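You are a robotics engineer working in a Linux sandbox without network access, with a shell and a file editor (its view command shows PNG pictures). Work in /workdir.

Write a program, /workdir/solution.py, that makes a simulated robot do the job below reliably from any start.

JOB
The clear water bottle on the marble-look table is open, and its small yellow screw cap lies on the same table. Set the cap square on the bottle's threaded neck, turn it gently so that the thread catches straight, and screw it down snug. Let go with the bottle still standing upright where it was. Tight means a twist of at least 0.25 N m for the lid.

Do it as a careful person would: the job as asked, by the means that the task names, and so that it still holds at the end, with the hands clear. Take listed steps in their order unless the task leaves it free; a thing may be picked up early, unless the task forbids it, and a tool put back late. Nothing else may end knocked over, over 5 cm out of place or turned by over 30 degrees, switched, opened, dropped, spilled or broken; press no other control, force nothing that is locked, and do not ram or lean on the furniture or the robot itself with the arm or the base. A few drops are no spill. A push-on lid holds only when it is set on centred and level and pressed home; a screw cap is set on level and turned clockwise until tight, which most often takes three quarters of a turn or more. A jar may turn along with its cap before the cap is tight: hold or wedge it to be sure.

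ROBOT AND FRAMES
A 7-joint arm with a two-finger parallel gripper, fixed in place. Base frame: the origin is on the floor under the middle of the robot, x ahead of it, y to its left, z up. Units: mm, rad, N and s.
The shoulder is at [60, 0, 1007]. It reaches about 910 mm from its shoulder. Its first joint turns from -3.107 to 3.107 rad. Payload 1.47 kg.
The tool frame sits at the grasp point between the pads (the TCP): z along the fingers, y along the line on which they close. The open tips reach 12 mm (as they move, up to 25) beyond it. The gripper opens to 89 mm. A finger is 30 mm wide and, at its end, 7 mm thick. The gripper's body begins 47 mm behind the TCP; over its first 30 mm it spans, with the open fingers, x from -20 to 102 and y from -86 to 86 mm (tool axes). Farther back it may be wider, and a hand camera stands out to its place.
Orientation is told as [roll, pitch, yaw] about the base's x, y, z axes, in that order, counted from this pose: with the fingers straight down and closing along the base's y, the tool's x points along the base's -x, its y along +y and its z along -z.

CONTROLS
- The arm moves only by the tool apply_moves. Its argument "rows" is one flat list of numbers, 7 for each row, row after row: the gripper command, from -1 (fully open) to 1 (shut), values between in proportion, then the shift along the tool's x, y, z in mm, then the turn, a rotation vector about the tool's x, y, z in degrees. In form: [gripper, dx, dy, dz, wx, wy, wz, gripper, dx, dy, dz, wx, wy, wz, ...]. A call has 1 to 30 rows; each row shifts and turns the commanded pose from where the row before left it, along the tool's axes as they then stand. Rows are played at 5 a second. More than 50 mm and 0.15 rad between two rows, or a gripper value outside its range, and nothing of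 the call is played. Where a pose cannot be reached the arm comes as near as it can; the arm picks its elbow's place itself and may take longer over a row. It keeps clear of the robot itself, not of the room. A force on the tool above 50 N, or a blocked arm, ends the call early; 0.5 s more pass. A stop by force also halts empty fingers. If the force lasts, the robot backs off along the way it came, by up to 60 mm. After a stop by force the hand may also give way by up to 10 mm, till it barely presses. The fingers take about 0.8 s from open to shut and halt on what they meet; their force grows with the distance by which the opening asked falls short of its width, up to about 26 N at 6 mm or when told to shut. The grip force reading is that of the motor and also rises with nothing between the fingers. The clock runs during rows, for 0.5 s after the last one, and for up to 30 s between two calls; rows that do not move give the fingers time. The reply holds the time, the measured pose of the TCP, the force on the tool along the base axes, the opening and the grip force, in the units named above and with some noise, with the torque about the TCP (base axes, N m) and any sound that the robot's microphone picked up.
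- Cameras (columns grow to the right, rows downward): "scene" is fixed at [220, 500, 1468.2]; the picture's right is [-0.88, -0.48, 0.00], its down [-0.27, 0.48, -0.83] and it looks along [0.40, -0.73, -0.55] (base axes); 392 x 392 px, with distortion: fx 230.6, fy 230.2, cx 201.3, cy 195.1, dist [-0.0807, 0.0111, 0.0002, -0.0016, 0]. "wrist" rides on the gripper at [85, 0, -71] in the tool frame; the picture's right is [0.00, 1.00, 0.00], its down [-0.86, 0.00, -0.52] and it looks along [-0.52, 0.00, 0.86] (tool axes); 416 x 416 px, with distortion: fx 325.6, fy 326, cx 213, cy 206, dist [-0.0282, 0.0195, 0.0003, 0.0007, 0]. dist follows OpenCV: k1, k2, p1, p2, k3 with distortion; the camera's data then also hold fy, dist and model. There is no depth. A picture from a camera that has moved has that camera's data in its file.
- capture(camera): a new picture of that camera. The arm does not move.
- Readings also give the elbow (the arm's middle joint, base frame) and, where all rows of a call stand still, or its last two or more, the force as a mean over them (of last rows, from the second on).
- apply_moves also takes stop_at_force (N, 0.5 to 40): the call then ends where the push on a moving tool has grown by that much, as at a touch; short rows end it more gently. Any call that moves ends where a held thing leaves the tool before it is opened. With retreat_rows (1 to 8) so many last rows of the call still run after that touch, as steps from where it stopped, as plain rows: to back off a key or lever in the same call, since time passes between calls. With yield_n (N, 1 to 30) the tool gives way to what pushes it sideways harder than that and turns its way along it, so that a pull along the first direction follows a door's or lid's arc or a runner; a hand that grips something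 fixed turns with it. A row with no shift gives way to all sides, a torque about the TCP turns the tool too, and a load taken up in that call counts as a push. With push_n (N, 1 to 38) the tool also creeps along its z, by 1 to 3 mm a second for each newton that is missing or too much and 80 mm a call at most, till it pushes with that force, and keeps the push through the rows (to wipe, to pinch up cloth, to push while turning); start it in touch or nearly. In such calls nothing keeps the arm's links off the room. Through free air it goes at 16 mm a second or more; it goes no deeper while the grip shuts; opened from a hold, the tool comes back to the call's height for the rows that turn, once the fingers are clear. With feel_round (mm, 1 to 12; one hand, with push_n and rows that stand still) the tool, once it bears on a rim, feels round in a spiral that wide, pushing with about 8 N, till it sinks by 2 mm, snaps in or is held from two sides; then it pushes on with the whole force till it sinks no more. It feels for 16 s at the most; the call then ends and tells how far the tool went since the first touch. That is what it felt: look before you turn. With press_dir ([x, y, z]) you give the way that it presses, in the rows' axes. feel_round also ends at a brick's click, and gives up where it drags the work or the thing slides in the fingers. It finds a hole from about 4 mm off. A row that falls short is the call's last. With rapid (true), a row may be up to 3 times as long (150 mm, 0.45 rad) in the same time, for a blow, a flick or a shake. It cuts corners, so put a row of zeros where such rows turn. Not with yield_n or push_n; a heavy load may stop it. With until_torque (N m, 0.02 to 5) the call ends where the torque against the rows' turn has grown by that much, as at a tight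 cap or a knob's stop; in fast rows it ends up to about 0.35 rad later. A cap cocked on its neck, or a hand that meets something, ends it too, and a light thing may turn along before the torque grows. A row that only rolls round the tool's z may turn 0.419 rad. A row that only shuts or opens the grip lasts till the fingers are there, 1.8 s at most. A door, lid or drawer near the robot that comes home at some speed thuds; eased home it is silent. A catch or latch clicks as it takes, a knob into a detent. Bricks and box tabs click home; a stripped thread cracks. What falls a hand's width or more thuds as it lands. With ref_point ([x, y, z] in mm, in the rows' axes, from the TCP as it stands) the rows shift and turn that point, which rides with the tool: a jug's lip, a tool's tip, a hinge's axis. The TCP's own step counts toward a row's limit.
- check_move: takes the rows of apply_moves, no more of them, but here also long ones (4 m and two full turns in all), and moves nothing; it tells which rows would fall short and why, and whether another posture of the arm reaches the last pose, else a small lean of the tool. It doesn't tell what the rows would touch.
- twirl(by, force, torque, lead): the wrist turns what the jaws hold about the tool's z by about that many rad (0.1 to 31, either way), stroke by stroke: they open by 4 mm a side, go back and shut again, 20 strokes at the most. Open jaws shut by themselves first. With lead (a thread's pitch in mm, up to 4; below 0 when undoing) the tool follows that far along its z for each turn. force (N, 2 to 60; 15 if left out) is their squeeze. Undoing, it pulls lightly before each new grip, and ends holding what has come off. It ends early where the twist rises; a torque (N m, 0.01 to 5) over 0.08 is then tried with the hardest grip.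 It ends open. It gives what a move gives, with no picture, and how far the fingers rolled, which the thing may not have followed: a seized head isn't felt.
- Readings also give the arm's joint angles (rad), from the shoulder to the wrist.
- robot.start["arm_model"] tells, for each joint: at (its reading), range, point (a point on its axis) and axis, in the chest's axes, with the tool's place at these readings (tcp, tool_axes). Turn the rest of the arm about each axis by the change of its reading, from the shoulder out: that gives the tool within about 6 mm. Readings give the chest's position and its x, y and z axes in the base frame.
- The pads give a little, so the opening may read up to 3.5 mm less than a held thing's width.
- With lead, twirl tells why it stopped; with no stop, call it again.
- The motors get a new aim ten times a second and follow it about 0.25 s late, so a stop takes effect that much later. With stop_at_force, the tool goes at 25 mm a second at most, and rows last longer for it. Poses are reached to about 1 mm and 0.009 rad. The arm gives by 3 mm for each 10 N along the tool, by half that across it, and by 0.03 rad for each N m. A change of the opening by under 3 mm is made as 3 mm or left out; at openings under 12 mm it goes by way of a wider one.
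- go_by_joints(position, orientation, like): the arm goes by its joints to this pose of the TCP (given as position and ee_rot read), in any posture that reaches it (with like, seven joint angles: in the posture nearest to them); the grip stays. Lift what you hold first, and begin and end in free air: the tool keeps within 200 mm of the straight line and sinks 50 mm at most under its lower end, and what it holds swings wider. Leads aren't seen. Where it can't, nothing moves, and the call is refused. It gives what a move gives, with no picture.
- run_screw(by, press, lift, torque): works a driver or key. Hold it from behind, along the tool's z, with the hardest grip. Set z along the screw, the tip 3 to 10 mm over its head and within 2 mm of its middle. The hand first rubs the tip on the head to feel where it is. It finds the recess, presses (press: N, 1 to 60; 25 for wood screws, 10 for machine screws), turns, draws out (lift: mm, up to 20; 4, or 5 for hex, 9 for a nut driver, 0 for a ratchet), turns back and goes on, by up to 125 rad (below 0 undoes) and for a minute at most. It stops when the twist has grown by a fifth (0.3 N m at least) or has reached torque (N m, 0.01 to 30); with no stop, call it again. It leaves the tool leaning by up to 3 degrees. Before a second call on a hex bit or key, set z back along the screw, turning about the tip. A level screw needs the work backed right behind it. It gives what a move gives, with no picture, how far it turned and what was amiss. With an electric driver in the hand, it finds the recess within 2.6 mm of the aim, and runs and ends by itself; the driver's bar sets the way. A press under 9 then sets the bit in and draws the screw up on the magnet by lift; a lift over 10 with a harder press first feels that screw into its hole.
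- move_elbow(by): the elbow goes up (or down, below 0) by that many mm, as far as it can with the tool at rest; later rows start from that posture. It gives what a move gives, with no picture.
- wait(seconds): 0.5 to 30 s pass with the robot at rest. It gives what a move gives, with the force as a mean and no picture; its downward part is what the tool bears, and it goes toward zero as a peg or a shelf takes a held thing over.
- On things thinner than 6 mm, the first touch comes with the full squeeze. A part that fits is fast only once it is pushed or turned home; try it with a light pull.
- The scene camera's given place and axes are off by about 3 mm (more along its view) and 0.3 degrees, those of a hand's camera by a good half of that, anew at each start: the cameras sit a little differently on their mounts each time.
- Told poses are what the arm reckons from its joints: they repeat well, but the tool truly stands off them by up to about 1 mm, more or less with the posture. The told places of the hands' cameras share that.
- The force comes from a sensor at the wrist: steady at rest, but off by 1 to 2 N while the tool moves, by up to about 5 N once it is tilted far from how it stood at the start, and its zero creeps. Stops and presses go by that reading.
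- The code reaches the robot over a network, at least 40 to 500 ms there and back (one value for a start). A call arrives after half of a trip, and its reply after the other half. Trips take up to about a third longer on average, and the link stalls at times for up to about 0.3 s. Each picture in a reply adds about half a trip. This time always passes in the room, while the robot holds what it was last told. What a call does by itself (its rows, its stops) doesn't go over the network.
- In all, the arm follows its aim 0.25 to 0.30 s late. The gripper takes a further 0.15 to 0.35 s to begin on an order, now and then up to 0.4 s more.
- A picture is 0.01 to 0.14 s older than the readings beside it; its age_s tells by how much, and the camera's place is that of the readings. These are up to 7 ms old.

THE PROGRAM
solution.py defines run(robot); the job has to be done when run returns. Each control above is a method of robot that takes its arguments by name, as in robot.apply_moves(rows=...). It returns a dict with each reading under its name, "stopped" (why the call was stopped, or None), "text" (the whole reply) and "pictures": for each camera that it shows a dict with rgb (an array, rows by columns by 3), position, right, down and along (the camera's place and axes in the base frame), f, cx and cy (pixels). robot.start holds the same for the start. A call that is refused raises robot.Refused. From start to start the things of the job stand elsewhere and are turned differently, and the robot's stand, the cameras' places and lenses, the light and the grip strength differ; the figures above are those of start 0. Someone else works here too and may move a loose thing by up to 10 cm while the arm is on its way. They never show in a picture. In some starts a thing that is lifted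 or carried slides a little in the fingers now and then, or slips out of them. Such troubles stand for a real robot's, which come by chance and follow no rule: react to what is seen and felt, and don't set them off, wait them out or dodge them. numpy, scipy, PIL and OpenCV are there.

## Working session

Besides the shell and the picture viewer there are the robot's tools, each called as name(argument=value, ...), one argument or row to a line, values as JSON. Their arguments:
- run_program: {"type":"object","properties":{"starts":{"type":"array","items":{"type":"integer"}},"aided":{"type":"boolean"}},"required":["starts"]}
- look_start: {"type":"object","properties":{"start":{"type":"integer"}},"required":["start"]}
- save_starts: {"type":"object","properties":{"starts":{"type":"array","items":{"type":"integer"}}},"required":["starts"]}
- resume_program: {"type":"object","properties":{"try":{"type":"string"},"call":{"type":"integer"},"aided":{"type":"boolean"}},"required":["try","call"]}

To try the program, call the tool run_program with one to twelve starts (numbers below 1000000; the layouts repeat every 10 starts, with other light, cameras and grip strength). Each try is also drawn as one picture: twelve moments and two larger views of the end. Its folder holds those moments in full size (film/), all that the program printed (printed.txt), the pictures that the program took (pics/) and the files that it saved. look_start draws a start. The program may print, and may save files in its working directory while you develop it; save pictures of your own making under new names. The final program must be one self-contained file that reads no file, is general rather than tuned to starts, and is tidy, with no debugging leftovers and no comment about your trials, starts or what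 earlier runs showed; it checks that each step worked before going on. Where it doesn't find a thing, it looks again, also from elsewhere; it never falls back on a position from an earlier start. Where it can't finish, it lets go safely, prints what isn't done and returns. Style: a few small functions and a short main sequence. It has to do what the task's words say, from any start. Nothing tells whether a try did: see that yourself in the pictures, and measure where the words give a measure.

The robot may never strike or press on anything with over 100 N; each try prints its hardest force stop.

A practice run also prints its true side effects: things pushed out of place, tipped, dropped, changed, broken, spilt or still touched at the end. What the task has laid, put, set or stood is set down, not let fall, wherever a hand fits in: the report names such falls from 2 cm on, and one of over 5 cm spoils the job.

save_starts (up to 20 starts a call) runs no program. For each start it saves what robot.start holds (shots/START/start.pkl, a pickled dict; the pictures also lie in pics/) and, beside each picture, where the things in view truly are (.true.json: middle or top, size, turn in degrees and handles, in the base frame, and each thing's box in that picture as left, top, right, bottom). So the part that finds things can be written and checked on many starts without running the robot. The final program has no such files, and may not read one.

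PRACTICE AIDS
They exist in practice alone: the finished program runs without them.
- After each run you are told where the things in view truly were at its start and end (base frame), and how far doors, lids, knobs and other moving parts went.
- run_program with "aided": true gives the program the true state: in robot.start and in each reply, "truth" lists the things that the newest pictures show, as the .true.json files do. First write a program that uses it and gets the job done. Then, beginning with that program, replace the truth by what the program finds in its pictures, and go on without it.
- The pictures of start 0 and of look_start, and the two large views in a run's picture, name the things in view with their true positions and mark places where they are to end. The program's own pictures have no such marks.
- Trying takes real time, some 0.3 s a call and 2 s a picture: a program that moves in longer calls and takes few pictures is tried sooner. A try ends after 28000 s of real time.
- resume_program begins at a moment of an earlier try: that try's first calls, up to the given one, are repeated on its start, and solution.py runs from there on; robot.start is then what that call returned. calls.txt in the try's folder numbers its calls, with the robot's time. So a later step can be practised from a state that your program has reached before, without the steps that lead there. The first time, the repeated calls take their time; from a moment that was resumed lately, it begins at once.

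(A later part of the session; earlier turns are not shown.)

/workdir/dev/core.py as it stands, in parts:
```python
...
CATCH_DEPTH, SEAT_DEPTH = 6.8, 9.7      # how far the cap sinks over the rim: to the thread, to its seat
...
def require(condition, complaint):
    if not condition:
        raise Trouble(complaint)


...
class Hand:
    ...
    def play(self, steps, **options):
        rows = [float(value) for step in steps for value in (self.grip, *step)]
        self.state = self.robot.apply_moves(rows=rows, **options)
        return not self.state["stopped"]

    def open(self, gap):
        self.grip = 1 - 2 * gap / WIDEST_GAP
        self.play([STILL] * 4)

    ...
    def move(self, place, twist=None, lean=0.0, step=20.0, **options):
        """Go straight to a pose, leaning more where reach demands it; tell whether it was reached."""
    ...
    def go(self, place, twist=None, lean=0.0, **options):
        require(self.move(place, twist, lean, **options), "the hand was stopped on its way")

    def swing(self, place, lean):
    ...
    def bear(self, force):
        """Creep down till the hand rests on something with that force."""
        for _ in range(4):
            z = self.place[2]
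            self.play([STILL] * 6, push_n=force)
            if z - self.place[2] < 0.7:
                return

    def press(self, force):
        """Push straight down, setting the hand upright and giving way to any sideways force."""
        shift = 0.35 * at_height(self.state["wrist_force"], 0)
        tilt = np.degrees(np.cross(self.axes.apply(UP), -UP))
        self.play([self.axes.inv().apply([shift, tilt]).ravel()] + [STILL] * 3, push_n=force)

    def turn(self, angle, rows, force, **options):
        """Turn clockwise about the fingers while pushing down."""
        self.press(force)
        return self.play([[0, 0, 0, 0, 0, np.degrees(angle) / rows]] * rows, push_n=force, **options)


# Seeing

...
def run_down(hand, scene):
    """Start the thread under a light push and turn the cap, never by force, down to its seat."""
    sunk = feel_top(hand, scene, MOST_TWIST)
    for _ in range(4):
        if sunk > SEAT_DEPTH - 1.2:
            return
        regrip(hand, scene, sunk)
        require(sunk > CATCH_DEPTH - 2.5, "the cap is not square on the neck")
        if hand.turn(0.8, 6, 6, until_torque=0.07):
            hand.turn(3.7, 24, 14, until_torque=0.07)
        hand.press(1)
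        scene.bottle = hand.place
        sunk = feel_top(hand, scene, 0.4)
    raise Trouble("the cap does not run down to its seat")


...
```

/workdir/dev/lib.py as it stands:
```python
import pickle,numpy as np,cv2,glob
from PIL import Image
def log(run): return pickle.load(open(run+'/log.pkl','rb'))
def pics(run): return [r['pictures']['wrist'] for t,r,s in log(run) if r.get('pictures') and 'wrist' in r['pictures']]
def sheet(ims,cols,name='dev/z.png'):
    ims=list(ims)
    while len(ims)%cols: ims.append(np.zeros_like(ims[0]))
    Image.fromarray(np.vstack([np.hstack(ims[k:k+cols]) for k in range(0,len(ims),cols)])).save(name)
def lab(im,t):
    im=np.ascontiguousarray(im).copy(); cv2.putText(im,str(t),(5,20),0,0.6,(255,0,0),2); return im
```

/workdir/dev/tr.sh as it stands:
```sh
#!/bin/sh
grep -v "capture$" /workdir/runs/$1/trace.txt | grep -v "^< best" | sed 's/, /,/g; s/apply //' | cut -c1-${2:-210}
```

```bash
cd /workdir; dev/tr.sh 043_start76 190 | sed -n '/> grasp_cap/,/< run_down/p' | sed 's/ j7 [^ ]*//' | grep -v "find_" | cut -c1-170
```

```text
> grasp_cap (.,.,[0.0,0.0,1.0],-0.6)
  13 7  t 23.5 [597.5,250.2,1158.1] [-0.044,0.062,2.971] F [-0.1,0.0,0.0] T [0.0,-0.02,0.0] w 88.9 0.0 
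  14 4  t 25.7 [597.5,250.2,1158.2] [-0.044,0.063,2.972] F [-0.2,0.0,0.1] T [-0.01,-0.03,0.0] w 54.7 0.1 
  15 10 {'stop_at_force': 6} t 33.4 [597.1,248.9,995.9] [0.007,-0.003,2.972] F [-0.1,-0.2,0.1] T [0.02,-0.02,0.0] w 54.7 0.1 
  17 5 {'stop_at_force': 6} t 37.5 [598.8,250.9,935.3] [-0.005,0.0,2.972] F [0.0,-0.3,0.1] T [0.04,-0.02,0.0] w 54.7 0.1 
  19 6 {'stop_at_force': 5} t 40.0 [598.4,249.6,910.7] [-0.005,0.0,2.972] F [-0.3,-0.2,0.3] T [0.04,-0.05,0.0] w 54.7 0.1 
  20 29 {'stop_at_force': 3} t 43.7 [598.9,249.4,897.7] [0.003,0.003,2.972] F [-0.1,-0.4,0.8] T [0.04,-0.01,0.01] w 54.7 0.4 stopped in row 14: the force on the tool chan
  21 3  t 45.2 [598.7,249.3,901.8] [0.002,0.005,2.972] F [-0.2,-0.1,0.1] T [0.01,-0.04,-0.01] w 54.7 0.2 
  22 4  t 47.4 [598.7,249.3,901.6] [0.002,0.005,2.972] F [-0.1,0.0,0.1] T [0.0,-0.03,-0.01] w 38.0 0.0 
  23 4  t 49.6 [598.7,249.3,901.7] [0.002,0.005,2.972] F [-0.2,-0.2,0.2] T [0.05,-0.03,-0.01] w 31.5 25.6 
        truth [('water',[339.0,410.0,986.0],165.0,0),('lid',[601.0,248.0,887.0],-45.0,0)]
< grasp_cap  = None
< take_cap  = None
> measure_neck (.,.)
  24 23  t 55.0 [599.5,249.0,1160.3] [-0.042,0.059,2.973] F [-0.1,-0.3,-0.2] T [0.04,-0.03,0.0] w 31.5 25.5 
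        truth [('water',[339.0,410.0,986.0],165.0,0),('lid',[601.0,248.0,1145.0],-45.0,4)]
  25 17  t 59.3 [339.2,411.4,1159.4] [-0.004,-0.002,-2.609] F [0.0,-0.4,-0.1] T [0.06,-0.02,0.0] w 31.5 26.3 
        truth [('water',[339.0,410.0,986.0],165.0,0),('lid',[340.0,411.0,1143.0],-5.0,0)]
  27 30  t 66.6 [338.0,411.6,1159.3] [0.0,-0.002,0.534] F [-0.2,-0.3,0.1] T [0.04,-0.03,-0.01] w 31.5 25.9 
        truth [('water',[339.0,410.0,986.0],165.0,0),('lid',[338.0,410.0,1143.0],175.0,1)]
< measure_neck  = [1.5,-1.4,0.0]
> set_cap_on (.,.,[1.5,-1.4,0.0])
  29 9 {'stop_at_force': 5} t 69.7 [346.4,415.1,1124.4] [0.0,-0.002,0.524] F [-0.2,-0.4,0.1] T [0.04,-0.04,-0.01] w 31.5 26.0 
        truth [('water',[339.0,410.0,986.0],165.0,0),('lid',[346.0,414.0,1108.0],175.0,1)]
  30 6 {'push_n': 4} t 71.8 [346.2,414.9,1116.2] [0.0,-0.003,0.524] F [0.0,-0.1,3.0] T [0.0,-0.02,0.0] w 31.5 26.0 
        truth [('water',[339.0,410.0,986.0],165.0,0),('lid',[346.0,414.0,1100.0],175.0,1)]
  31 6 {'push_n': 4} t 73.8 [346.1,414.9,1116.1] [0.0,-0.003,0.524] F [-0.3,-0.2,3.2] T [-0.01,-0.02,-0.01] w 31.5 25.5 
  33 4  t 76.0 [346.2,414.9,1121.9] [0.0,-0.002,0.525] F [-0.4,-0.4,-0.5] T [0.06,-0.08,-0.01] w 31.5 25.5 
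        truth [('water',[339.0,410.0,986.0],165.0,0),('lid',[346.0,414.0,1106.0],175.0,1)]
  34 2  t 77.2 [346.1,414.8,1124.9] [0.0,-0.002,0.525] F [-0.1,-0.4,-0.2] T [0.05,-0.02,-0.01] w 31.5 26.0 
        truth [('water',[339.0,410.0,986.0],165.0,0),('lid',[346.0,414.0,1109.0],175.0,1)]
  35 2  t 78.5 [339.5,410.8,1124.8] [0.0,-0.002,0.532] F [0.2,-0.1,-0.1] T [0.02,0.02,0.0] w 31.5 25.8 
        truth [('water',[339.0,410.0,986.0],165.0,0),('lid',[339.0,410.0,1109.0],175.0,1)]
  36 6 {'push_n': 4} t 80.5 [338.8,410.5,1115.0] [0.0,-0.002,0.532] F [-0.3,-0.1,0.2] T [0.01,-0.06,0.0] w 31.5 25.9 
        truth [('water',[339.0,410.0,986.0],165.0,0),('lid',[339.0,409.0,1098.0],175.0,1)]
  37 6 {'push_n': 4} t 82.5 [339.0,410.5,1109.3] [0.0,-0.002,0.532] F [0.0,-0.3,4.7] T [-0.02,0.04,0.0] w 31.5 25.6 
        truth [('water',[339.0,410.0,987.0],165.0,0),('lid',[339.0,410.0,1093.0],175.0,0)]
  38 6 {'push_n': 4} t 84.6 [339.0,410.9,1109.3] [0.007,0.0,0.532] F [-0.3,-0.3,3.2] T [0.16,0.16,-0.02] w 31.5 25.9 
< set_cap_on  = None
> run_down (.,.)
> feel_top (.,.,2.7)
  39 4  t 86.7 [339.5,410.4,1107.4] [-0.002,0.002,0.532] F [-0.2,-0.1,0.2] T [0.01,-0.04,-0.01] w 43.7 0.0 
        truth [('water',[340.0,410.0,986.0],165.0,0),('lid',[340.0,410.0,1093.0],175.0,0)]
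  40 6  t 88.8 [339.2,410.4,1130.5] [-0.002,0.002,0.532] F [-0.2,-0.4,-0.2] T [0.05,-0.04,0.0] w 43.7 0.1 
  41 2  t 90.1 [339.9,411.2,1131.7] [0.007,0.0,0.532] F [-0.4,-0.4,0.2] T [0.05,-0.07,0.0] w 43.7 0.0 
  42 4  t 92.3 [339.9,411.2,1131.7] [0.007,0.0,0.532] F [-0.5,-0.4,0.2] T [0.05,-0.08,0.0] w 0.0 18.3 
  43 6 {'push_n': 5} t 94.4 [339.7,411.2,1120.6] [0.009,-0.002,0.532] F [-0.3,-0.5,2.9] T [0.06,0.0,0.0] w 0.0 20.4 
  44 6 {'push_n': 5} t 96.5 [339.7,411.1,1120.5] [0.009,-0.002,0.532] F [-0.4,-0.6,5.8] T [0.01,0.04,0.01] w 0.0 19.9 
< feel_top  = 6.0
> regrip (.,.,6.0)
  45 4  t 98.2 [339.5,411.2,1122.3] [0.0,-0.002,0.532] F [0.0,-0.4,-0.1] T [0.06,-0.01,-0.01] w 0.0 18.8 
  46 3  t 99.6 [339.3,411.1,1127.1] [0.0,0.0,0.532] F [-0.2,-0.2,-0.3] T [0.03,-0.04,0.0] w 0.0 18.4 
  47 4  t 102.1 [339.4,411.1,1127.1] [0.0,0.0,0.532] F [-0.2,-0.4,-0.3] T [0.06,-0.04,0.0] w 43.7 0.1 
  48 2  t 103.4 [340.1,410.0,1127.1] [0.0,-0.002,0.532] F [0.1,-0.3,0.0] T [0.05,0.0,0.0] w 43.7 0.1 
  49 7 {'stop_at_force': 5} t 105.7 [339.7,410.6,1109.1] [0.0,-0.002,0.532] F [-0.3,-0.4,0.3] T [0.05,-0.06,-0.01] w 43.7 0.1 
  50 4  t 107.6 [339.6,410.7,1109.1] [0.0,-0.002,0.532] F [-0.2,-0.4,0.2] T [0.06,-0.05,0.0] w 37.6 0.0 
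  51 4  t 109.7 [339.6,410.7,1109.2] [0.0,-0.002,0.532] F [-0.3,0.2,0.4] T [0.04,-0.01,0.0] w 31.5 26.2 
        truth [('water',[340.0,410.0,987.0],165.0,0),('lid',[340.0,410.0,1093.0],175.0,0)]
< regrip  = None
  52 4 {'push_n': 6} t 111.4 [339.3,411.0,1109.1] [-0.002,-0.002,0.532] F [-0.9,-0.3,6.4] T [-0.14,0.01,-0.02] w 31.5 25.6 
  53 6 {'push_n': 6,'until_torque': 0.07} t 114.3 [339.4,410.8,1108.6] [-0.007,-0.003,-0.269] F [0.1,-1.3,5.4] T [-0.35,0.01,0.03] w 31.5 26.1 
        truth [('water',[340.0,410.0,987.0],164.0,0),('lid',[340.0,410.0,1093.0],130.0,0)]
  54 4 {'push_n': 14} t 115.9 [339.5,410.7,1108.2] [0.005,-0.004,-0.271] F [-0.7,-2.0,13.4] T [-0.25,0.13,0.0] w 31.5 25.7 
        truth [('water',[340.0,410.0,986.0],164.0,0),('lid',[340.0,410.0,1092.0],130.0,0)]
  55 24 {'push_n': 14,'until_torque': 0.07} t 124.7 [340.2,411.5,1105.3] [-0.012,0.0,2.405] F [-0.3,-0.1,1.1] T [-0.05,0.02,-0.02] w 31.5 26.2 stopped in row 24: the torq
        truth [('water',[341.0,411.0,987.0],158.0,0),('lid',[341.0,411.0,1090.0],-77.0,0)]
  56 4 {'push_n': 1} t 126.4 [340.7,411.8,1105.2] [-0.009,-0.002,2.407] F [0.1,-0.2,2.0] T [0.1,-0.19,0.02] w 31.5 25.8 
        truth [('water',[342.0,411.0,987.0],158.0,0),('lid',[342.0,411.0,1090.0],-77.0,0)]
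> feel_top (.,.,0.4)
  57 4  t 128.4 [340.5,412.2,1104.3] [0.0,-0.002,2.407] F [-0.1,-0.3,0.2] T [0.04,-0.03,0.0] w 43.7 0.0 
        truth [('water',[341.0,411.0,986.0],158.0,0),('lid',[341.0,411.0,1090.0],-77.0,0)]
  58 7  t 130.7 [340.3,411.7,1131.3] [0.0,-0.002,2.407] F [-0.1,-0.5,0.1] T [0.08,-0.03,-0.01] w 43.7 0.2 
  59 21  t 135.7 [340.3,412.2,1131.4] [0.0,0.002,-1.773] F [-0.2,-0.4,0.1] T [0.06,-0.03,0.0] w 43.7 0.1 
  60 4  t 137.9 [340.6,411.5,1131.5] [0.0,0.002,-1.775] F [-0.3,-0.5,0.0] T [0.07,-0.06,0.0] w 0.0 20.4 
  61 6 {'push_n': 5} t 140.1 [340.5,411.3,1117.9] [0.0,0.002,-1.775] F [-0.3,-0.4,0.3] T [0.06,-0.05,0.01] w 0.0 20.7 
  62 6 {'push_n': 5} t 142.2 [340.5,411.4,1117.6] [0.002,0.003,-1.775] F [-0.5,-0.9,4.7] T [-0.04,-0.05,0.0] w 0.0 20.0 
< feel_top  = 8.9
< run_down  = None
```

```bash
cd /workdir; python - <<'EOF'
s=open('dev/core.py').read()
old=s[s.index("    def turn(self, angle, rows, force, **options):"):s.index("# Seeing")]
new='''    def turn(self, angle, rows, force):
        """Turn clockwise about the fingers while pushing down; tell whether it went easily all the way."""
        self.press(force)
        return self.play([[0, 0, 0, 0, 0, np.degrees(angle) / rows]] * rows, push_n=force, until_torque=0.07)


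'''
s=s.replace(old,new)
s=s.replace("hand.turn(0.8, 6, 6, until_torque=0.07)","hand.turn(0.8, 6, 6)").replace("hand.turn(3.7, 24, 14, until_torque=0.07)","hand.turn(3.7, 24, 14)")
old="""    for _ in range(4):
        if sunk > SEAT_DEPTH - 1.2:
"""
new="""    seated = np.clip(sunk + 2, CATCH_DEPTH + 1, SEAT_DEPTH - 1.2)
    for _ in range(4):
        if sunk > seated:
"""
assert old in s; s=s.replace(old,new)
open('dev/core.py','w').write(s)
EOF
cp dev/core.py dev/core_v7.py; diff dev/core_v6.py dev/core.py; cp dev/core.py solution.py; python -c "import solution"; rm -rf __pycache__
```

```text
209,210c209,210
<     def turn(self, angle, rows, force, **options):
<         """Turn clockwise about the fingers while pushing down."""
---
>     def turn(self, angle, rows, force):
>         """Turn clockwise about the fingers while pushing down; tell whether it went easily all the way."""
212c212
<         return self.play([[0, 0, 0, 0, 0, np.degrees(angle) / rows]] * rows, push_n=force, **options)
---
>         return self.play([[0, 0, 0, 0, 0, np.degrees(angle) / rows]] * rows, push_n=force, until_torque=0.07)
586a587
>     seated = np.clip(sunk + 2, CATCH_DEPTH + 1, SEAT_DEPTH - 1.2)
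588c589
<         if sunk > SEAT_DEPTH - 1.2:
---
>         if sunk > seated:
592,593c593,594
<         if hand.turn(0.8, 6, 6, until_torque=0.07):
<             hand.turn(3.7, 24, 14, until_torque=0.07)
---
>         if hand.turn(0.8, 6, 6):
>             hand.turn(3.7, 24, 14)
601a603
>     deeper, clockwise = [0, 0, 1.3, 0, 0, 0], [0, 0, 0, 0, 0, 1.5]
608c610
<             hand.play([[0, 0, 1.3, 0, 0, 0]] * 2 + [[0, 0, 0, 0, 0, 1.5]] * 5)
---
>             hand.play([deeper] * 2 + [clockwise] * 5)
612a615
>     print(f"The cap is tightened to {twist:.2f} N m.")
660a664,665
>     if hand.holding:
>         persist(put_cap_down, hand, scene, 1)
```

run_program(
  starts=[200,201,202,203,204,205,206,207,208,209,210,211],
)

```text
start 200: the program ran to its end; ended at 162 s after 80 calls; force stops 0; side effects: none; picture: runs/045_start200/film.png
truly, at the start (base frame, mm): water bottle middle [469.0, 229.0, 986.0], turned -107.0 degrees
truly, at the end (base frame, mm): water bottle middle [472.0, 232.0, 986.0], turned -122.0 degrees; lid middle [472.0, 232.0, 1090.0], turned -123.0 degrees
The cap is tightened to 0.31 N m.

start 201: the program ran to its end; ended at 487 s after 225 calls; force stops 0; side effects: none; picture: runs/045_start201/film.png
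truly, at the start (base frame, mm): water bottle middle [662.0, 392.0, 986.0], turned -17.0 degrees
truly, at the end (base frame, mm): water bottle middle [664.0, 392.0, 986.0], turned -31.0 degrees
Trouble: the cap slipped out
Trouble: the hand was stopped on its way
The cap is tightened to 0.35 N m.

start 202: the program ran to its end; ended at 169 s after 85 calls; force stops 0; side effects: none; picture: runs/045_start202/film.png
truly, at the start (base frame, mm): water bottle middle [401.0, 223.0, 986.0], turned -176.0 degrees; lid middle [601.0, 177.0, 886.0], turned -45.0 degrees; white backing paper middle [436.0, 504.0, 884.0], its own corners [[362.0, 509.0, 885.0], [430.0, 432.0, 897.0], [508.0, 499.0, 890.0], [440.0, 577.0, 884.0]], 100% lying open; fragile sticker middle [436.0, 504.0, 884.0], its own corners [[365.0, 509.0, 885.0], [431.0, 436.0, 897.0], [506.0, 499.0, 889.0], [440.0, 574.0, 883.0]], 100% lying open; white backing paper middle [425.0, 521.0, 883.0], its own corners [[353.0, 531.0, 886.0], [415.0, 449.0, 889.0], [498.0, 511.0, 886.0], [435.0, 594.0, 885.0]], 100% lying open; fragile sticker middle [425.0, 521.0, 883.0], its own corners [[355.0, 531.0, 886.0], [416.0, 452.0, 888.0], [495.0, 512.0, 886.0], [435.0, 591.0, 885.0]], 100% lying open; white backing paper middle [433.0, 540.0, 883.0], its own corners [[363.0, 563.0, 885.0], [410.0, 470.0, 884.0], [503.0, 518.0, 886.0], [455.0, 610.0, 888.0]], 100% lying open; fragile sticker middle [433.0, 540.0, 883.0], its own corners [[366.0, 562.0, 885.0], [411.0, 473.0, 884.0], [500.0, 519.0, 886.0], [454.0, 607.0, 888.0]], 100% lying open
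truly, at the end (base frame, mm): water bottle middle [404.0, 223.0, 986.0], turned 169.0 degrees; lid middle [404.0, 223.0, 1090.0], turned -118.0 degrees
The cap is tightened to 0.31 N m.

start 203: the program ran to its end; ended at 151 s after 81 calls; force stops 0; side effects: none; picture: runs/045_start203/film.png
truly, at the start (base frame, mm): water bottle middle [542.0, 267.0, 986.0], turned 168.0 degrees
truly, at the end (base frame, mm): water bottle middle [541.0, 268.0, 986.0], turned 165.0 degrees; lid middle [541.0, 268.0, 1090.0], turned -127.0 degrees
The cap is tightened to 0.33 N m.

start 204: the program ran to its end; ended at 165 s after 80 calls; force stops 0; side effects: none; picture: runs/045_start204/film.png
truly, at the start (base frame, mm): water bottle middle [481.0, 366.0, 986.0], turned -135.0 degrees
truly, at the end (base frame, mm): water bottle middle [482.0, 366.0, 986.0], turned -138.0 degrees; lid middle [482.0, 366.0, 1090.0], turned -103.0 degrees
The cap is tightened to 0.37 N m.

start 205: the program ran to its end; ended at 243 s after 113 calls; force stops 0; side effects: none; picture: runs/045_start205/film.png
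truly, at the start (base frame, mm): water bottle middle [575.0, 494.0, 986.0], turned -155.0 degrees
truly, at the end (base frame, mm): water bottle middle [576.0, 495.0, 986.0], turned -157.0 degrees
The cap is tightened to 0.32 N m.

start 206: the program ran to its end; ended at 259 s after 128 calls; force stops 0; side effects: none; picture: runs/045_start206/film.png
truly, at the start (base frame, mm): water bottle middle [339.0, 410.0, 986.0], turned 165.0 degrees
truly, at the end (base frame, mm): water bottle middle [339.0, 411.0, 986.0], turned 153.0 degrees; lid middle [339.0, 411.0, 1090.0], turned -118.0 degrees
Trouble: the cap slipped out
Trouble: the cap slipped out
The cap is tightened to 0.31 N m.

start 207: the program ran to its end; ended at 234 s after 113 calls; force stops 0; side effects: none; picture: runs/045_start207/film.png
truly, at the start (base frame, mm): water bottle middle [559.0, 482.0, 986.0], turned -80.0 degrees
truly, at the end (base frame, mm): water bottle middle [561.0, 483.0, 986.0], turned -79.0 degrees
The cap is tightened to 0.31 N m.

start 208: the program ran to its end; ended at 244 s after 115 calls; force stops 0; side effects: none; picture: runs/045_start208/film.png
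truly, at the start (base frame, mm): water bottle middle [515.0, 374.0, 986.0], turned 60.0 degrees
truly, at the end (base frame, mm): water bottle middle [517.0, 373.0, 986.0], turned 51.0 degrees; lid middle [517.0, 373.0, 1090.0], turned -103.0 degrees
The cap is tightened to 0.35 N m.

start 209: the program ran to its end; ended at 142 s after 80 calls; force stops 0; side effects: none; picture: runs/045_start209/film.png
truly, at the start (base frame, mm): water bottle middle [337.0, 221.0, 986.0], turned 118.0 degrees; white backing paper middle [436.0, 504.0, 884.0], its own corners [[362.0, 509.0, 885.0], [430.0, 432.0, 897.0], [508.0, 499.0, 890.0], [440.0, 577.0, 884.0]], 100% lying open; fragile sticker middle [436.0, 504.0, 884.0], its own corners [[365.0, 509.0, 885.0], [431.0, 436.0, 897.0], [506.0, 499.0, 889.0], [440.0, 574.0, 883.0]], 100% lying open; white backing paper middle [425.0, 521.0, 883.0], its own corners [[353.0, 531.0, 886.0], [415.0, 449.0, 889.0], [498.0, 511.0, 886.0], [435.0, 594.0, 885.0]], 100% lying open; fragile sticker middle [425.0, 521.0, 883.0], its own corners [[355.0, 531.0, 886.0], [416.0, 452.0, 888.0], [495.0, 512.0, 886.0], [435.0, 591.0, 885.0]], 100% lying open; white backing paper middle [433.0, 540.0, 883.0], its own corners [[363.0, 563.0, 885.0], [410.0, 470.0, 884.0], [503.0, 518.0, 886.0], [455.0, 610.0, 888.0]], 100% lying open; fragile sticker middle [433.0, 540.0, 883.0], its own corners [[366.0, 562.0, 885.0], [411.0, 473.0, 884.0], [500.0, 519.0, 886.0], [454.0, 607.0, 888.0]], 100% lying open; white backing paper middle [427.0, 554.0, 883.0], its own corners [[355.0, 568.0, 886.0], [412.0, 482.0, 883.0], [499.0, 539.0, 886.0], [442.0, 625.0, 891.0]], 100% lying open; fragile sticker middle [427.0, 554.0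, 883.0], its own corners [[358.0, 568.0, 886.0], [413.0, 485.0, 882.0], [496.0, 539.0, 885.0], [441.0, 622.0, 890.0]], 100% lying open; white backing paper middle [431.0, 569.0, 884.0], its own corners [[452.0, 638.0, 896.0], [362.0, 589.0, 891.0], [410.0, 499.0, 881.0], [502.0, 548.0, 887.0]], 100% lying open; fragile sticker middle [431.0, 569.0, 884.0], its own corners [[452.0, 635.0, 895.0], [364.0, 588.0, 890.0], [411.0, 501.0, 881.0], [499.0, 548.0, 887.0]], 100% lying open
truly, at the end (base frame, mm): water bottle middle [336.0, 218.0, 986.0], turned 103.0 degrees; lid middle [336.0, 218.0, 1090.0], turned -112.0 degrees
The cap is tightened to 0.32 N m.

start 210: the program ran to its end; ended at 151 s after 79 calls; force stops 0; side effects: none; picture: runs/045_start210/film.png
truly, at the start (base frame, mm): water bottle middle [469.0, 229.0, 986.0], turned -107.0 degrees
truly, at the end (base frame, mm): water bottle middle [473.0, 230.0, 986.0], turned -120.0 degrees; lid middle [473.0, 230.0, 1090.0], turned -121.0 degrees
The cap is tightened to 0.34 N m.

start 211: the program ran to its end; ended at 256 s after 115 calls; force stops 0; side effects: none; picture: runs/045_start211/film.png
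truly, at the start (base frame, mm): water bottle middle [662.0, 392.0, 986.0], turned -17.0 degrees
truly, at the end (base frame, mm): water bottle middle [663.0, 390.0, 986.0], turned -28.0 degrees
The cap is tightened to 0.31 N m.
```

View /workdir/runs/045_start201/film.png

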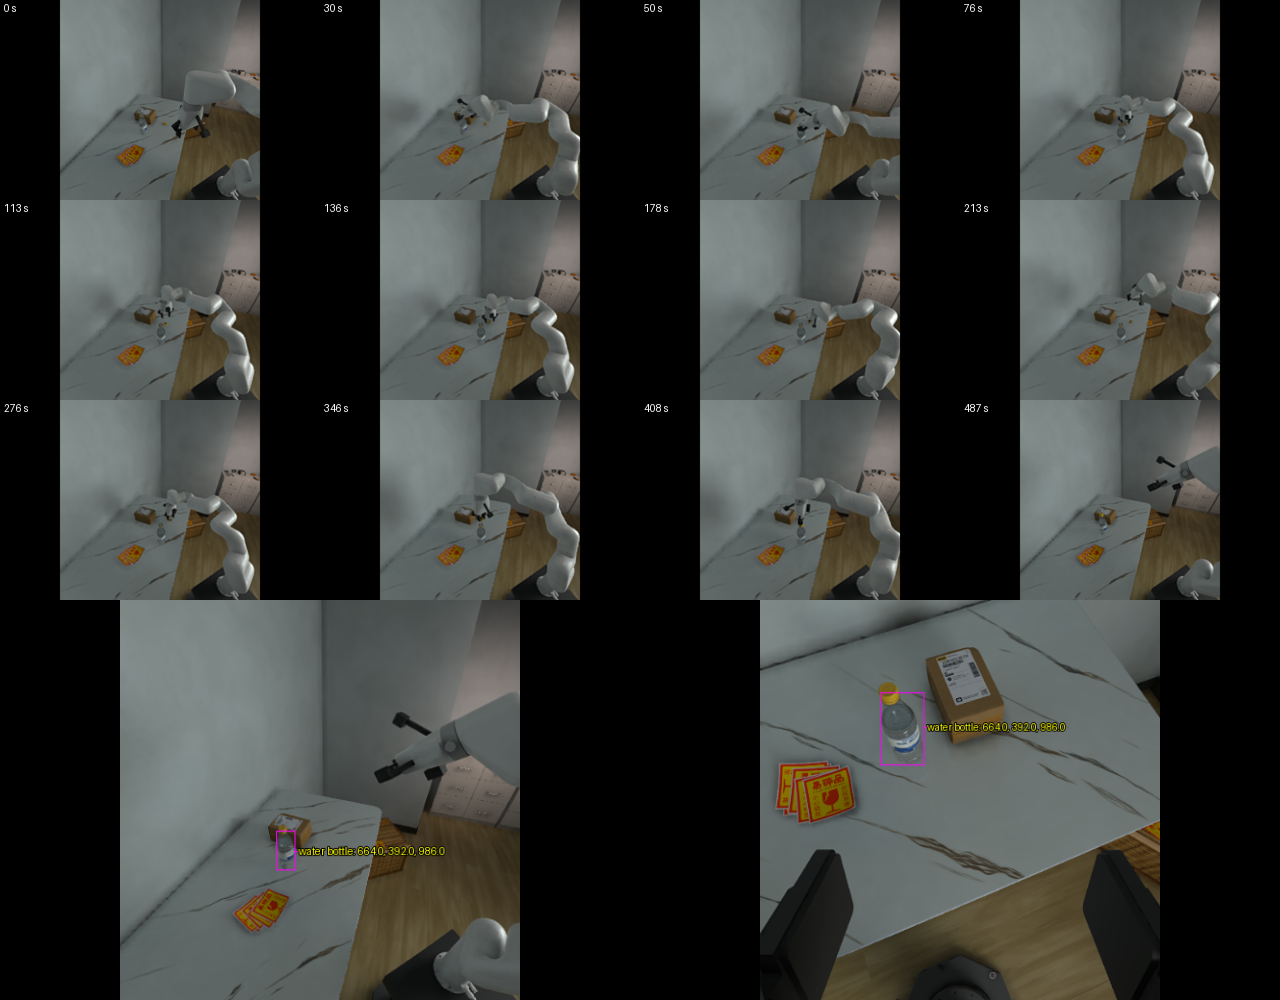

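```bash
cd /workdir; ls runs/045_start205 runs/045_start205/film; ls runs/045_start205/pics | tail -8; for s in 201 206; do cat runs/045_start$s/printed.txt; done
```

```text
runs/045_start205:
calls.txt
film
film.png
pics
printed.txt
solution.py

runs/045_start205/film:
00_0s.png
01_23s.png
02_39s.png
03_58s.png
04_81s.png
05_100s.png
06_120s.png
07_135s.png
08_161s.png
09_190s.png
10_213s.png
11_243s.png
121_wrist.json
121_wrist.png
137_wrist.json
137_wrist.png
139_wrist.json
139_wrist.png
141_wrist.json
141_wrist.png
Trouble: the cap slipped out
Trouble: the hand was stopped on its way
The cap is tightened to 0.35 N m.
Trouble: the cap slipped out
Trouble: the cap slipped out
The cap is tightened to 0.31 N m.
```

```bash
cd /workdir; cat > dev/tops.py <<'EOF'
import sys,glob,json,numpy as np,cv2
from PIL import Image
sys.path.insert(0,'dev')
from lib import sheet,lab
B={0:(469,229),1:(662,392),2:(401,223),3:(542,268),4:(481,366),5:(575,494),6:(339,410),7:(559,482),8:(515,374),9:(337,221)}
ims=[]
for d in sys.argv[1:]:
    s=int(d.split('start')[1]); p=np.array([*B[s%10],1080.])
    fs=sorted(glob.glob(d+'/pics/*_wrist.json'),key=lambda f:int(f.split('/')[-1].split('_')[0]))[-3:]
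    c=[]
    for f in fs:
        j=json.load(open(f)); v=np.array([j['right'],j['down'],j['along']])@(p-j['position'])
        px=np.array([j['cx'],j['cy']])+j['f']*v[:2]/v[2]
        c.append((np.abs(px-208).max(),f,px,v[2]))
    _,f,px,z=min(c,key=lambda t:t[0])
    im=np.array(Image.open(f[:-4]+'png').convert('RGB'))
    r=int(325*45/z)
    im=cv2.getRectSubPix(im,(2*r,2*r),tuple(map(float,px)))
    ims.append(lab(cv2.resize(im,(260,260),interpolation=cv2.INTER_CUBIC),s))
sheet(ims,4)
EOF
python dev/tops.py runs/045_*
```

```text
(no output)
```

View /workdir/dev/z.png

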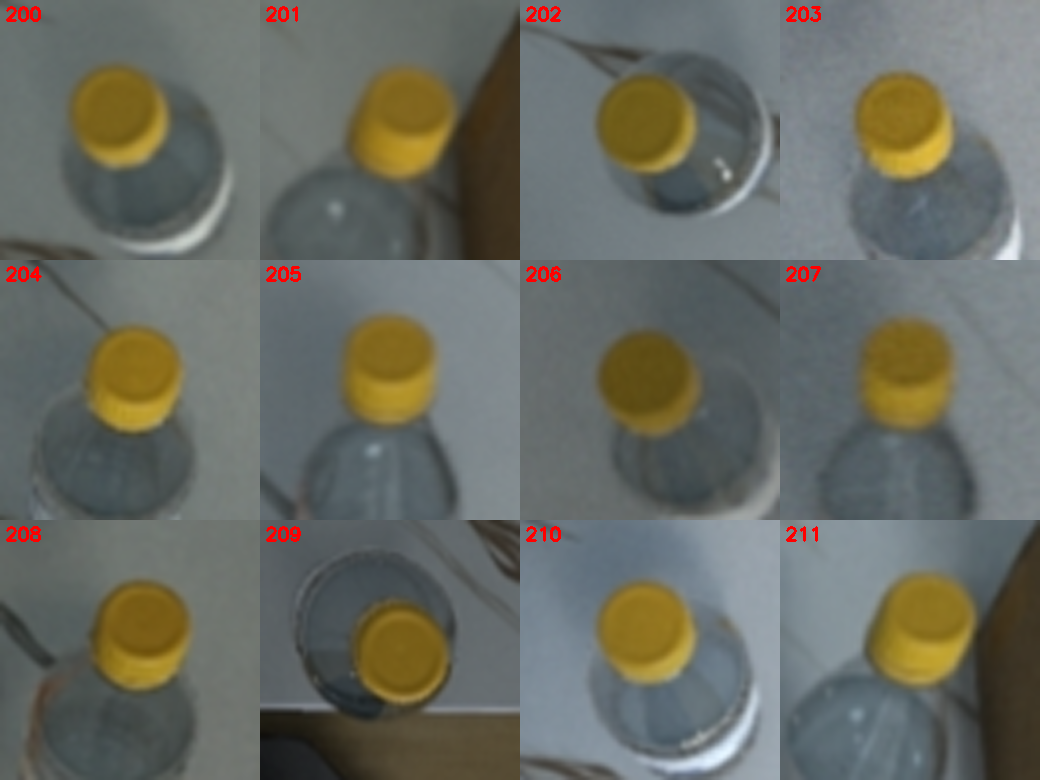

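```bash
cd /workdir; python - <<'EOF'
s=open('dev/core.py').read()
old="""        require(self.move(place, twist, lean, **options), "the hand was stopped on its way")
"""
new="""        reached = self.move(place, twist, lean, **options)
        require(reached, self.state["stopped"] or "the hand fell short of its goal")
"""
assert old in s; s=s.replace(old,new)
open('dev/core.py','w').write(s)
import pickle
l=pickle.load(open('runs/043_start84/log.pkl','rb'))
print({repr(r.get('stopped')) for _,r,_ in l})
EOF
cp dev/core.py dev/core_v8.py; cp dev/core.py solution.py
```

```text
{"'stopped in row 4: the held thing left the tool; the commanded pose is now the measured one'", '"stopped in row 15: the force on the tool changed by as much as was asked; the commanded pose now lies on the row\'s line, as far along as the tool got"', 'None', '"stopped in row 22: the force on the tool changed by as much as was asked; the commanded pose now lies on the row\'s line, as far along as the tool got"', "'stopped in row 16: the held thing left the tool; the commanded pose is now the measured one'", '"stopped in row 18: the force on the tool changed by as much as was asked; the commanded pose now lies on the row\'s line, as far along as the tool got"', '"stopped in row 21: the force on the tool changed by as much as was asked; the commanded pose now lies on the row\'s line, as far along as the tool got"', '"stopped in row 14: the force on the tool changed by as much as was asked; the commanded pose now lies on the row\'s line, as far along as the tool got"', '"stopped in row 13: the force on the tool changed by as much as was asked; the commanded pose now lies on the row\'s line, as far along as the tool got"', '"stopped in row 16: the force on the tool changed by as much as was asked; the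 commanded pose now lies on the row\'s line, as far along as the tool got"'}
```

run_program(
  starts=[312,313,314,315,316,317,318,319,320,321,324,325],
)

```text
start 312: the program ran to its end; ended at 149 s after 80 calls; force stops 0; side effects: none; picture: runs/046_start312/film.png
truly, at the start (base frame, mm): water bottle middle [401.0, 223.0, 986.0], turned -176.0 degrees; lid middle [601.0, 177.0, 886.0], turned -45.0 degrees
truly, at the end (base frame, mm): water bottle middle [400.0, 223.0, 986.0], turned -179.0 degrees; lid middle [400.0, 223.0, 1090.0], turned -109.0 degrees
The cap is tightened to 0.34 N m.

start 313: the program ran to its end; ended at 149 s after 80 calls; force stops 0; side effects: none; picture: runs/046_start313/film.png
truly, at the start (base frame, mm): water bottle middle [542.0, 268.0, 986.0], turned 168.0 degrees
truly, at the end (base frame, mm): water bottle middle [544.0, 267.0, 986.0], turned 158.0 degrees; lid middle [544.0, 267.0, 1090.0], turned -123.0 degrees
The cap is tightened to 0.34 N m.

start 314: the program ran to its end; ended at 149 s after 80 calls; force stops 0; side effects: none; picture: runs/046_start314/film.png
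truly, at the start (base frame, mm): water bottle middle [481.0, 366.0, 986.0], turned -135.0 degrees
truly, at the end (base frame, mm): water bottle middle [480.0, 366.0, 986.0], turned -134.0 degrees; lid middle [480.0, 366.0, 1090.0], turned -92.0 degrees
The cap is tightened to 0.31 N m.

start 315: the program ran to its end; ended at 289 s after 138 calls; force stops 0; side effects: none; picture: runs/046_start315/film.png
truly, at the start (base frame, mm): water bottle middle [575.0, 494.0, 986.0], turned -155.0 degrees
truly, at the end (base frame, mm): water bottle middle [574.0, 493.0, 986.0], turned -166.0 degrees
Trouble: what was carried slipped or met something
The cap is tightened to 0.31 N m.

start 316: the program ran to its end; ended at 157 s after 87 calls; force stops 0; side effects: none; picture: runs/046_start316/film.png
truly, at the start (base frame, mm): water bottle middle [339.0, 410.0, 986.0], turned 165.0 degrees
truly, at the end (base frame, mm): water bottle middle [340.0, 411.0, 986.0], turned 160.0 degrees; lid middle [340.0, 411.0, 1090.0], turned -88.0 degrees
The cap is tightened to 0.33 N m.

start 317: the program ran to its end; ended at 242 s after 115 calls; force stops 0; side effects: none; picture: runs/046_start317/film.png
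truly, at the start (base frame, mm): water bottle middle [559.0, 482.0, 986.0], turned -80.0 degrees; white backing paper middle [435.0, 504.0, 884.0], its own corners [[362.0, 509.0, 885.0], [430.0, 433.0, 897.0], [508.0, 499.0, 890.0], [440.0, 577.0, 884.0]], 100% lying open; fragile sticker middle [435.0, 504.0, 884.0], its own corners [[365.0, 509.0, 885.0], [430.0, 436.0, 897.0], [505.0, 500.0, 889.0], [440.0, 575.0, 883.0]], 100% lying open; white backing paper middle [425.0, 521.0, 883.0], its own corners [[353.0, 531.0, 886.0], [415.0, 449.0, 889.0], [498.0, 512.0, 886.0], [435.0, 594.0, 885.0]], 100% lying open; fragile sticker middle [425.0, 521.0, 883.0], its own corners [[355.0, 531.0, 886.0], [416.0, 452.0, 888.0], [495.0, 512.0, 886.0], [434.0, 591.0, 885.0]], 100% lying open; white backing paper middle [433.0, 540.0, 883.0], its own corners [[363.0, 563.0, 885.0], [410.0, 471.0, 884.0], [502.0, 518.0, 886.0], [455.0, 610.0, 888.0]], 100% lying open; fragile sticker middle [433.0, 540.0, 883.0], its own corners [[365.0, 562.0, 885.0], [411.0, 473.0, 884.0], [500.0, 519.0, 886.0], [454.0, 607.0, 888.0]], 100% lying open; white backing paper middle [427.0, 554.0, 883.0], its own corners [[355.0, 568.0, 886.0], [412.0, 482.0, 883.0], [499.0, 539.0, 886.0], [442.0, 625.0, 891.0]], 100% lying open; fragile sticker middle [427.0, 554.0, 883.0], its own corners [[358.0, 568.0, 886.0], [413.0, 485.0, 882.0], [496.0, 539.0, 885.0], [441.0, 622.0, 890.0]], 100% lying open; white backing paper middle [431.0, 569.0, 884.0], its own corners [[452.0, 638.0, 896.0], [361.0, 589.0, 891.0], [410.0, 499.0, 881.0], [501.0, 548.0, 887.0]], 100% lying open; fragile sticker middle [431.0, 569.0, 884.0], its own corners [[451.0, 635.0, 895.0], [364.0, 589.0, 890.0], [411.0, 501.0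, 881.0], [499.0, 549.0, 887.0]], 100% lying open
truly, at the end (base frame, mm): water bottle middle [557.0, 480.0, 986.0], turned -88.0 degrees
The cap is tightened to 0.31 N m.

start 318: the program ran to its end; ended at 246 s after 118 calls; force stops 0; side effects: none; picture: runs/046_start318/film.png
truly, at the start (base frame, mm): water bottle middle [515.0, 374.0, 986.0], turned 60.0 degrees; white backing paper middle [471.0, 469.0, 884.0], its own corners [[398.0, 474.0, 885.0], [466.0, 397.0, 897.0], [544.0, 464.0, 890.0], [475.0, 542.0, 884.0]], 100% lying open; fragile sticker middle [471.0, 469.0, 884.0], its own corners [[400.0, 473.0, 885.0], [466.0, 401.0, 897.0], [541.0, 464.0, 889.0], [475.0, 539.0, 883.0]], 100% lying open; white backing paper middle [460.0, 486.0, 883.0], its own corners [[388.0, 496.0, 886.0], [451.0, 414.0, 889.0], [533.0, 476.0, 886.0], [470.0, 559.0, 885.0]], 100% lying open; fragile sticker middle [460.0, 486.0, 883.0], its own corners [[391.0, 495.0, 886.0], [451.0, 417.0, 888.0], [530.0, 477.0, 886.0], [470.0, 556.0, 885.0]], 100% lying open; white backing paper middle [468.0, 505.0, 883.0], its own corners [[398.0, 527.0, 885.0], [446.0, 435.0, 884.0], [538.0, 483.0, 886.0], [490.0, 575.0, 888.0]], 100% lying open; fragile sticker middle [468.0, 505.0, 883.0], its own corners [[401.0, 526.0, 885.0], [447.0, 438.0, 884.0], [535.0, 484.0, 886.0], [489.0, 572.0, 888.0]], 100% lying open; white backing paper middle [462.0, 518.0, 883.0], its own corners [[390.0, 533.0, 886.0], [447.0, 447.0, 883.0], [534.0, 504.0, 886.0], [477.0, 590.0, 891.0]], 100% lying open; fragile sticker middle [462.0, 518.0, 883.0], its own corners [[393.0, 533.0, 886.0], [448.0, 449.0, 882.0], [531.0, 504.0, 885.0], [477.0, 587.0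, 890.0]], 100% lying open; white backing paper middle [467.0, 534.0, 884.0], its own corners [[488.0, 603.0, 896.0], [397.0, 554.0, 891.0], [445.0, 463.0, 881.0], [537.0, 512.0, 887.0]], 100% lying open; fragile sticker middle [467.0, 534.0, 884.0], its own corners [[487.0, 600.0, 895.0], [399.0, 553.0, 890.0], [446.0, 466.0, 881.0], [534.0, 513.0, 887.0]], 100% lying open
truly, at the end (base frame, mm): water bottle middle [515.0, 375.0, 986.0], turned 50.0 degrees; lid middle [515.0, 375.0, 1090.0], turned -103.0 degrees
The cap is tightened to 0.31 N m.

start 319: the program ran to its end; ended at 151 s after 80 calls; force stops 0; side effects: none; picture: runs/046_start319/film.png
truly, at the start (base frame, mm): water bottle middle [336.0, 221.0, 986.0], turned 118.0 degrees
truly, at the end (base frame, mm): water bottle middle [337.0, 222.0, 986.0], turned 118.0 degrees; lid middle [337.0, 222.0, 1090.0], turned -97.0 degrees
The cap is tightened to 0.33 N m.

start 320: the program ran to its end; ended at 159 s after 81 calls; force stops 0; side effects: none; picture: runs/046_start320/film.png
truly, at the start (base frame, mm): water bottle middle [469.0, 229.0, 986.0], turned -107.0 degrees; lid middle [601.0, 177.0, 886.0], turned -45.0 degrees; white backing paper middle [435.0, 504.0, 884.0], its own corners [[362.0, 509.0, 885.0], [430.0, 433.0, 897.0], [508.0, 499.0, 890.0], [440.0, 577.0, 884.0]], 100% lying open; fragile sticker middle [435.0, 504.0, 884.0], its own corners [[365.0, 509.0, 885.0], [430.0, 436.0, 897.0], [505.0, 500.0, 889.0], [440.0, 575.0, 883.0]], 100% lying open; white backing paper middle [425.0, 521.0, 883.0], its own corners [[353.0, 531.0, 886.0], [415.0, 449.0, 889.0], [498.0, 512.0, 886.0], [435.0, 594.0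, 885.0]], 100% lying open; fragile sticker middle [425.0, 521.0, 883.0], its own corners [[355.0, 531.0, 886.0], [416.0, 452.0, 888.0], [495.0, 512.0, 886.0], [434.0, 591.0, 885.0]], 100% lying open
truly, at the end (base frame, mm): water bottle middle [470.0, 227.0, 986.0], turned -118.0 degrees; lid middle [470.0, 227.0, 1090.0], turned -111.0 degrees
The cap is tightened to 0.32 N m.

start 321: the program ran to its end; ended at 254 s after 125 calls; force stops 0; side effects: none; picture: runs/046_start321/film.png
truly, at the start (base frame, mm): water bottle middle [662.0, 392.0, 986.0], turned -17.0 degrees
truly, at the end (base frame, mm): water bottle middle [661.0, 392.0, 986.0], turned -64.0 degrees
The cap is tightened to 0.33 N m.

start 324: the program ran to its end; ended at 190 s after 102 calls; force stops 0; side effects: none; picture: runs/046_start324/film.png
truly, at the start (base frame, mm): water bottle middle [481.0, 366.0, 986.0], turned -135.0 degrees
truly, at the end (base frame, mm): water bottle middle [483.0, 365.0, 986.0], turned -148.0 degrees; lid middle [483.0, 365.0, 1090.0], turned -108.0 degrees
Trouble: the cap slipped out
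The cap is tightened to 0.32 N m.

start 325: the program ran to its end; ended at 236 s after 113 calls; force stops 0; side effects: none; picture: runs/046_start325/film.png
truly, at the start (base frame, mm): water bottle middle [575.0, 494.0, 986.0], turned -155.0 degrees
truly, at the end (base frame, mm): water bottle middle [576.0, 493.0, 986.0], turned -167.0 degrees
The cap is tightened to 0.31 N m.
```

```bash
cd /workdir; python dev/tops.py runs/046_*
```

```text
(no output)
```

View /workdir/dev/z.png

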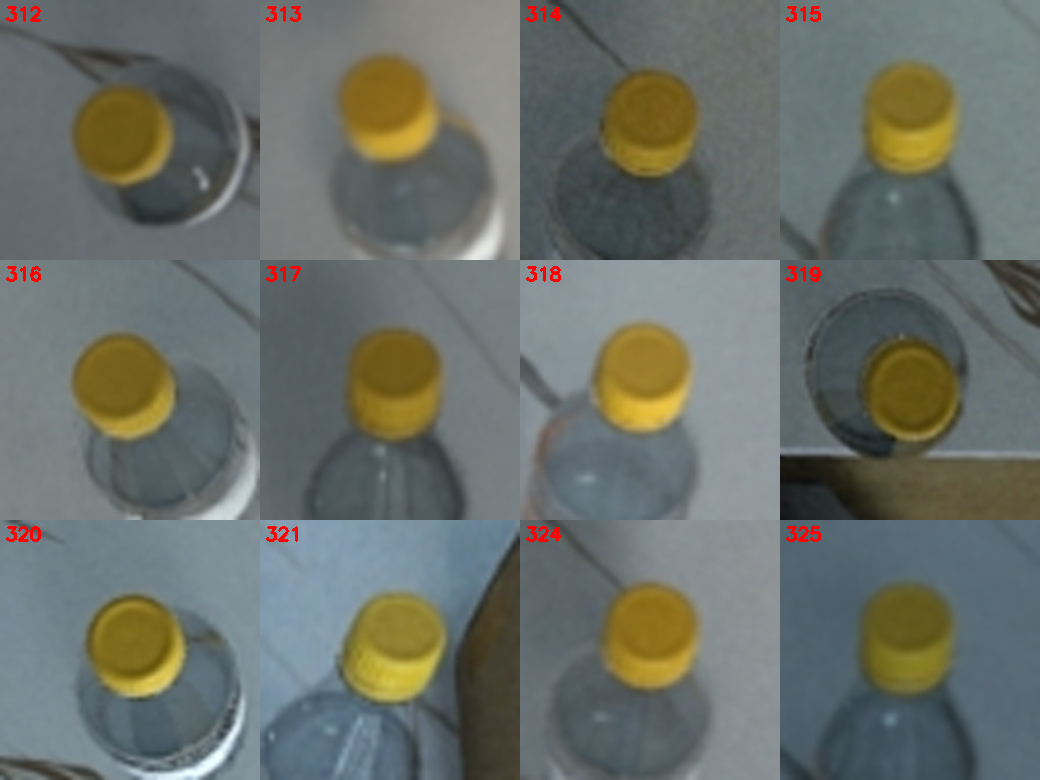

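run_program(
  starts=[5430,5431,5432,5433,5434,5435,5436,5437,5438,5439,5441,5443],
)

```text
start 5430: the program ran to its end; ended at 160 s after 86 calls; force stops 0; side effects: none; picture: runs/047_start5430/film.png
truly, at the start (base frame, mm): water bottle middle [470.0, 229.0, 986.0], turned -107.0 degrees
truly, at the end (base frame, mm): water bottle middle [471.0, 230.0, 986.0], turned -119.0 degrees; lid middle [471.0, 230.0, 1090.0], turned -120.0 degrees
The cap is tightened to 0.31 N m.

start 5431: the program ran to its end; ended at 231 s after 115 calls; force stops 0; side effects: none; picture: runs/047_start5431/film.png
truly, at the start (base frame, mm): water bottle middle [662.0, 392.0, 986.0], turned -17.0 degrees
truly, at the end (base frame, mm): water bottle middle [663.0, 391.0, 986.0], turned -29.0 degrees
The cap is tightened to 0.35 N m.

start 5432: the program ran to its end; ended at 152 s after 82 calls; force stops 0; side effects: none; picture: runs/047_start5432/film.png
truly, at the start (base frame, mm): water bottle middle [401.0, 223.0, 986.0], turned -176.0 degrees
truly, at the end (base frame, mm): water bottle middle [402.0, 222.0, 986.0], turned 176.0 degrees; lid middle [402.0, 222.0, 1090.0], turned -112.0 degrees
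The cap is tightened to 0.31 N m.

start 5433: the program ran to its end; ended at 160 s after 80 calls; force stops 0; side effects: none; picture: runs/047_start5433/film.png
truly, at the start (base frame, mm): water bottle middle [542.0, 268.0, 986.0], turned 168.0 degrees
truly, at the end (base frame, mm): water bottle middle [543.0, 268.0, 986.0], turned 154.0 degrees; lid middle [543.0, 268.0, 1090.0], turned -133.0 degrees
The cap is tightened to 0.34 N m.

start 5434: the program ran to its end; ended at 152 s after 80 calls; force stops 0; side effects: none; picture: runs/047_start5434/film.png
truly, at the start (base frame, mm): water bottle middle [481.0, 366.0, 986.0], turned -135.0 degrees
truly, at the end (base frame, mm): water bottle middle [480.0, 366.0, 986.0], turned -139.0 degrees; lid middle [480.0, 366.0, 1090.0], turned -103.0 degrees
The cap is tightened to 0.32 N m.

start 5435: the program ran to its end; ended at 239 s after 116 calls; force stops 0; side effects: none; picture: runs/047_start5435/film.png
truly, at the start (base frame, mm): water bottle middle [575.0, 494.0, 986.0], turned -155.0 degrees
truly, at the end (base frame, mm): water bottle middle [574.0, 495.0, 986.0], turned -176.0 degrees
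The cap is tightened to 0.32 N m.

start 5436: the program ran to its end; ended at 165 s after 83 calls; force stops 0; side effects: none; picture: runs/047_start5436/film.png
truly, at the start (base frame, mm): water bottle middle [339.0, 410.0, 986.0], turned 165.0 degrees; lid middle [601.0, 248.0, 886.0], turned -45.0 degrees; white backing paper middle [435.0, 575.0, 884.0], its own corners [[362.0, 580.0, 885.0], [430.0, 503.0, 897.0], [508.0, 570.0, 890.0], [440.0, 648.0, 884.0]], 100% lying open; fragile sticker middle [435.0, 575.0, 884.0], its own corners [[365.0, 579.0, 885.0], [430.0, 507.0, 897.0], [505.0, 570.0, 889.0], [440.0, 645.0, 883.0]], 100% lying open
truly, at the end (base frame, mm): water bottle middle [341.0, 408.0, 986.0], turned 148.0 degrees; lid middle [341.0, 408.0, 1090.0], turned -94.0 degrees
The cap is tightened to 0.34 N m.

start 5437: the program ran to its end; ended at 243 s after 115 calls; force stops 0; side effects: none; picture: runs/047_start5437/film.png
truly, at the start (base frame, mm): water bottle middle [559.0, 482.0, 986.0], turned -80.0 degrees
truly, at the end (base frame, mm): water bottle middle [559.0, 480.0, 986.0], turned -96.0 degrees
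The cap is tightened to 0.33 N m.

start 5438: the program ran to its end; ended at 233 s after 115 calls; force stops 0; side effects: none; picture: runs/047_start5438/film.png
truly, at the start (base frame, mm): water bottle middle [515.0, 374.0, 986.0], turned 60.0 degrees
truly, at the end (base frame, mm): water bottle middle [513.0, 374.0, 986.0], turned 49.0 degrees; lid middle [513.0, 374.0, 1090.0], turned -107.0 degrees
The cap is tightened to 0.35 N m.

start 5439: the program ran to its end; ended at 152 s after 80 calls; force stops 0; side effects: none; picture: runs/047_start5439/film.png
truly, at the start (base frame, mm): water bottle middle [336.0, 221.0, 986.0], turned 118.0 degrees
truly, at the end (base frame, mm): water bottle middle [336.0, 222.0, 986.0], turned 107.0 degrees; lid middle [336.0, 222.0, 1090.0], turned -109.0 degrees
The cap is tightened to 0.31 N m.

start 5441: the program ran to its end; ended at 371 s after 182 calls; force stops 0; side effects: none; picture: runs/047_start5441/film.png
truly, at the start (base frame, mm): water bottle middle [662.0, 392.0, 986.0], turned -17.0 degrees
truly, at the end (base frame, mm): water bottle middle [663.0, 392.0, 986.0], turned -27.0 degrees
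Trouble: what was carried slipped or met something
Trouble: what was carried slipped or met something
Trouble: what was carried slipped or met something
The cap is tightened to 0.35 N m.

start 5443: the program ran to its end; ended at 181 s after 81 calls; force stops 0; side effects: none; picture: runs/047_start5443/film.png
truly, at the start (base frame, mm): water bottle middle [542.0, 268.0, 986.0], turned 168.0 degrees
truly, at the end (base frame, mm): water bottle middle [542.0, 268.0, 986.0], turned 161.0 degrees; lid middle [542.0, 268.0, 1090.0], turned -108.0 degrees
The cap is tightened to 0.32 N m.
```

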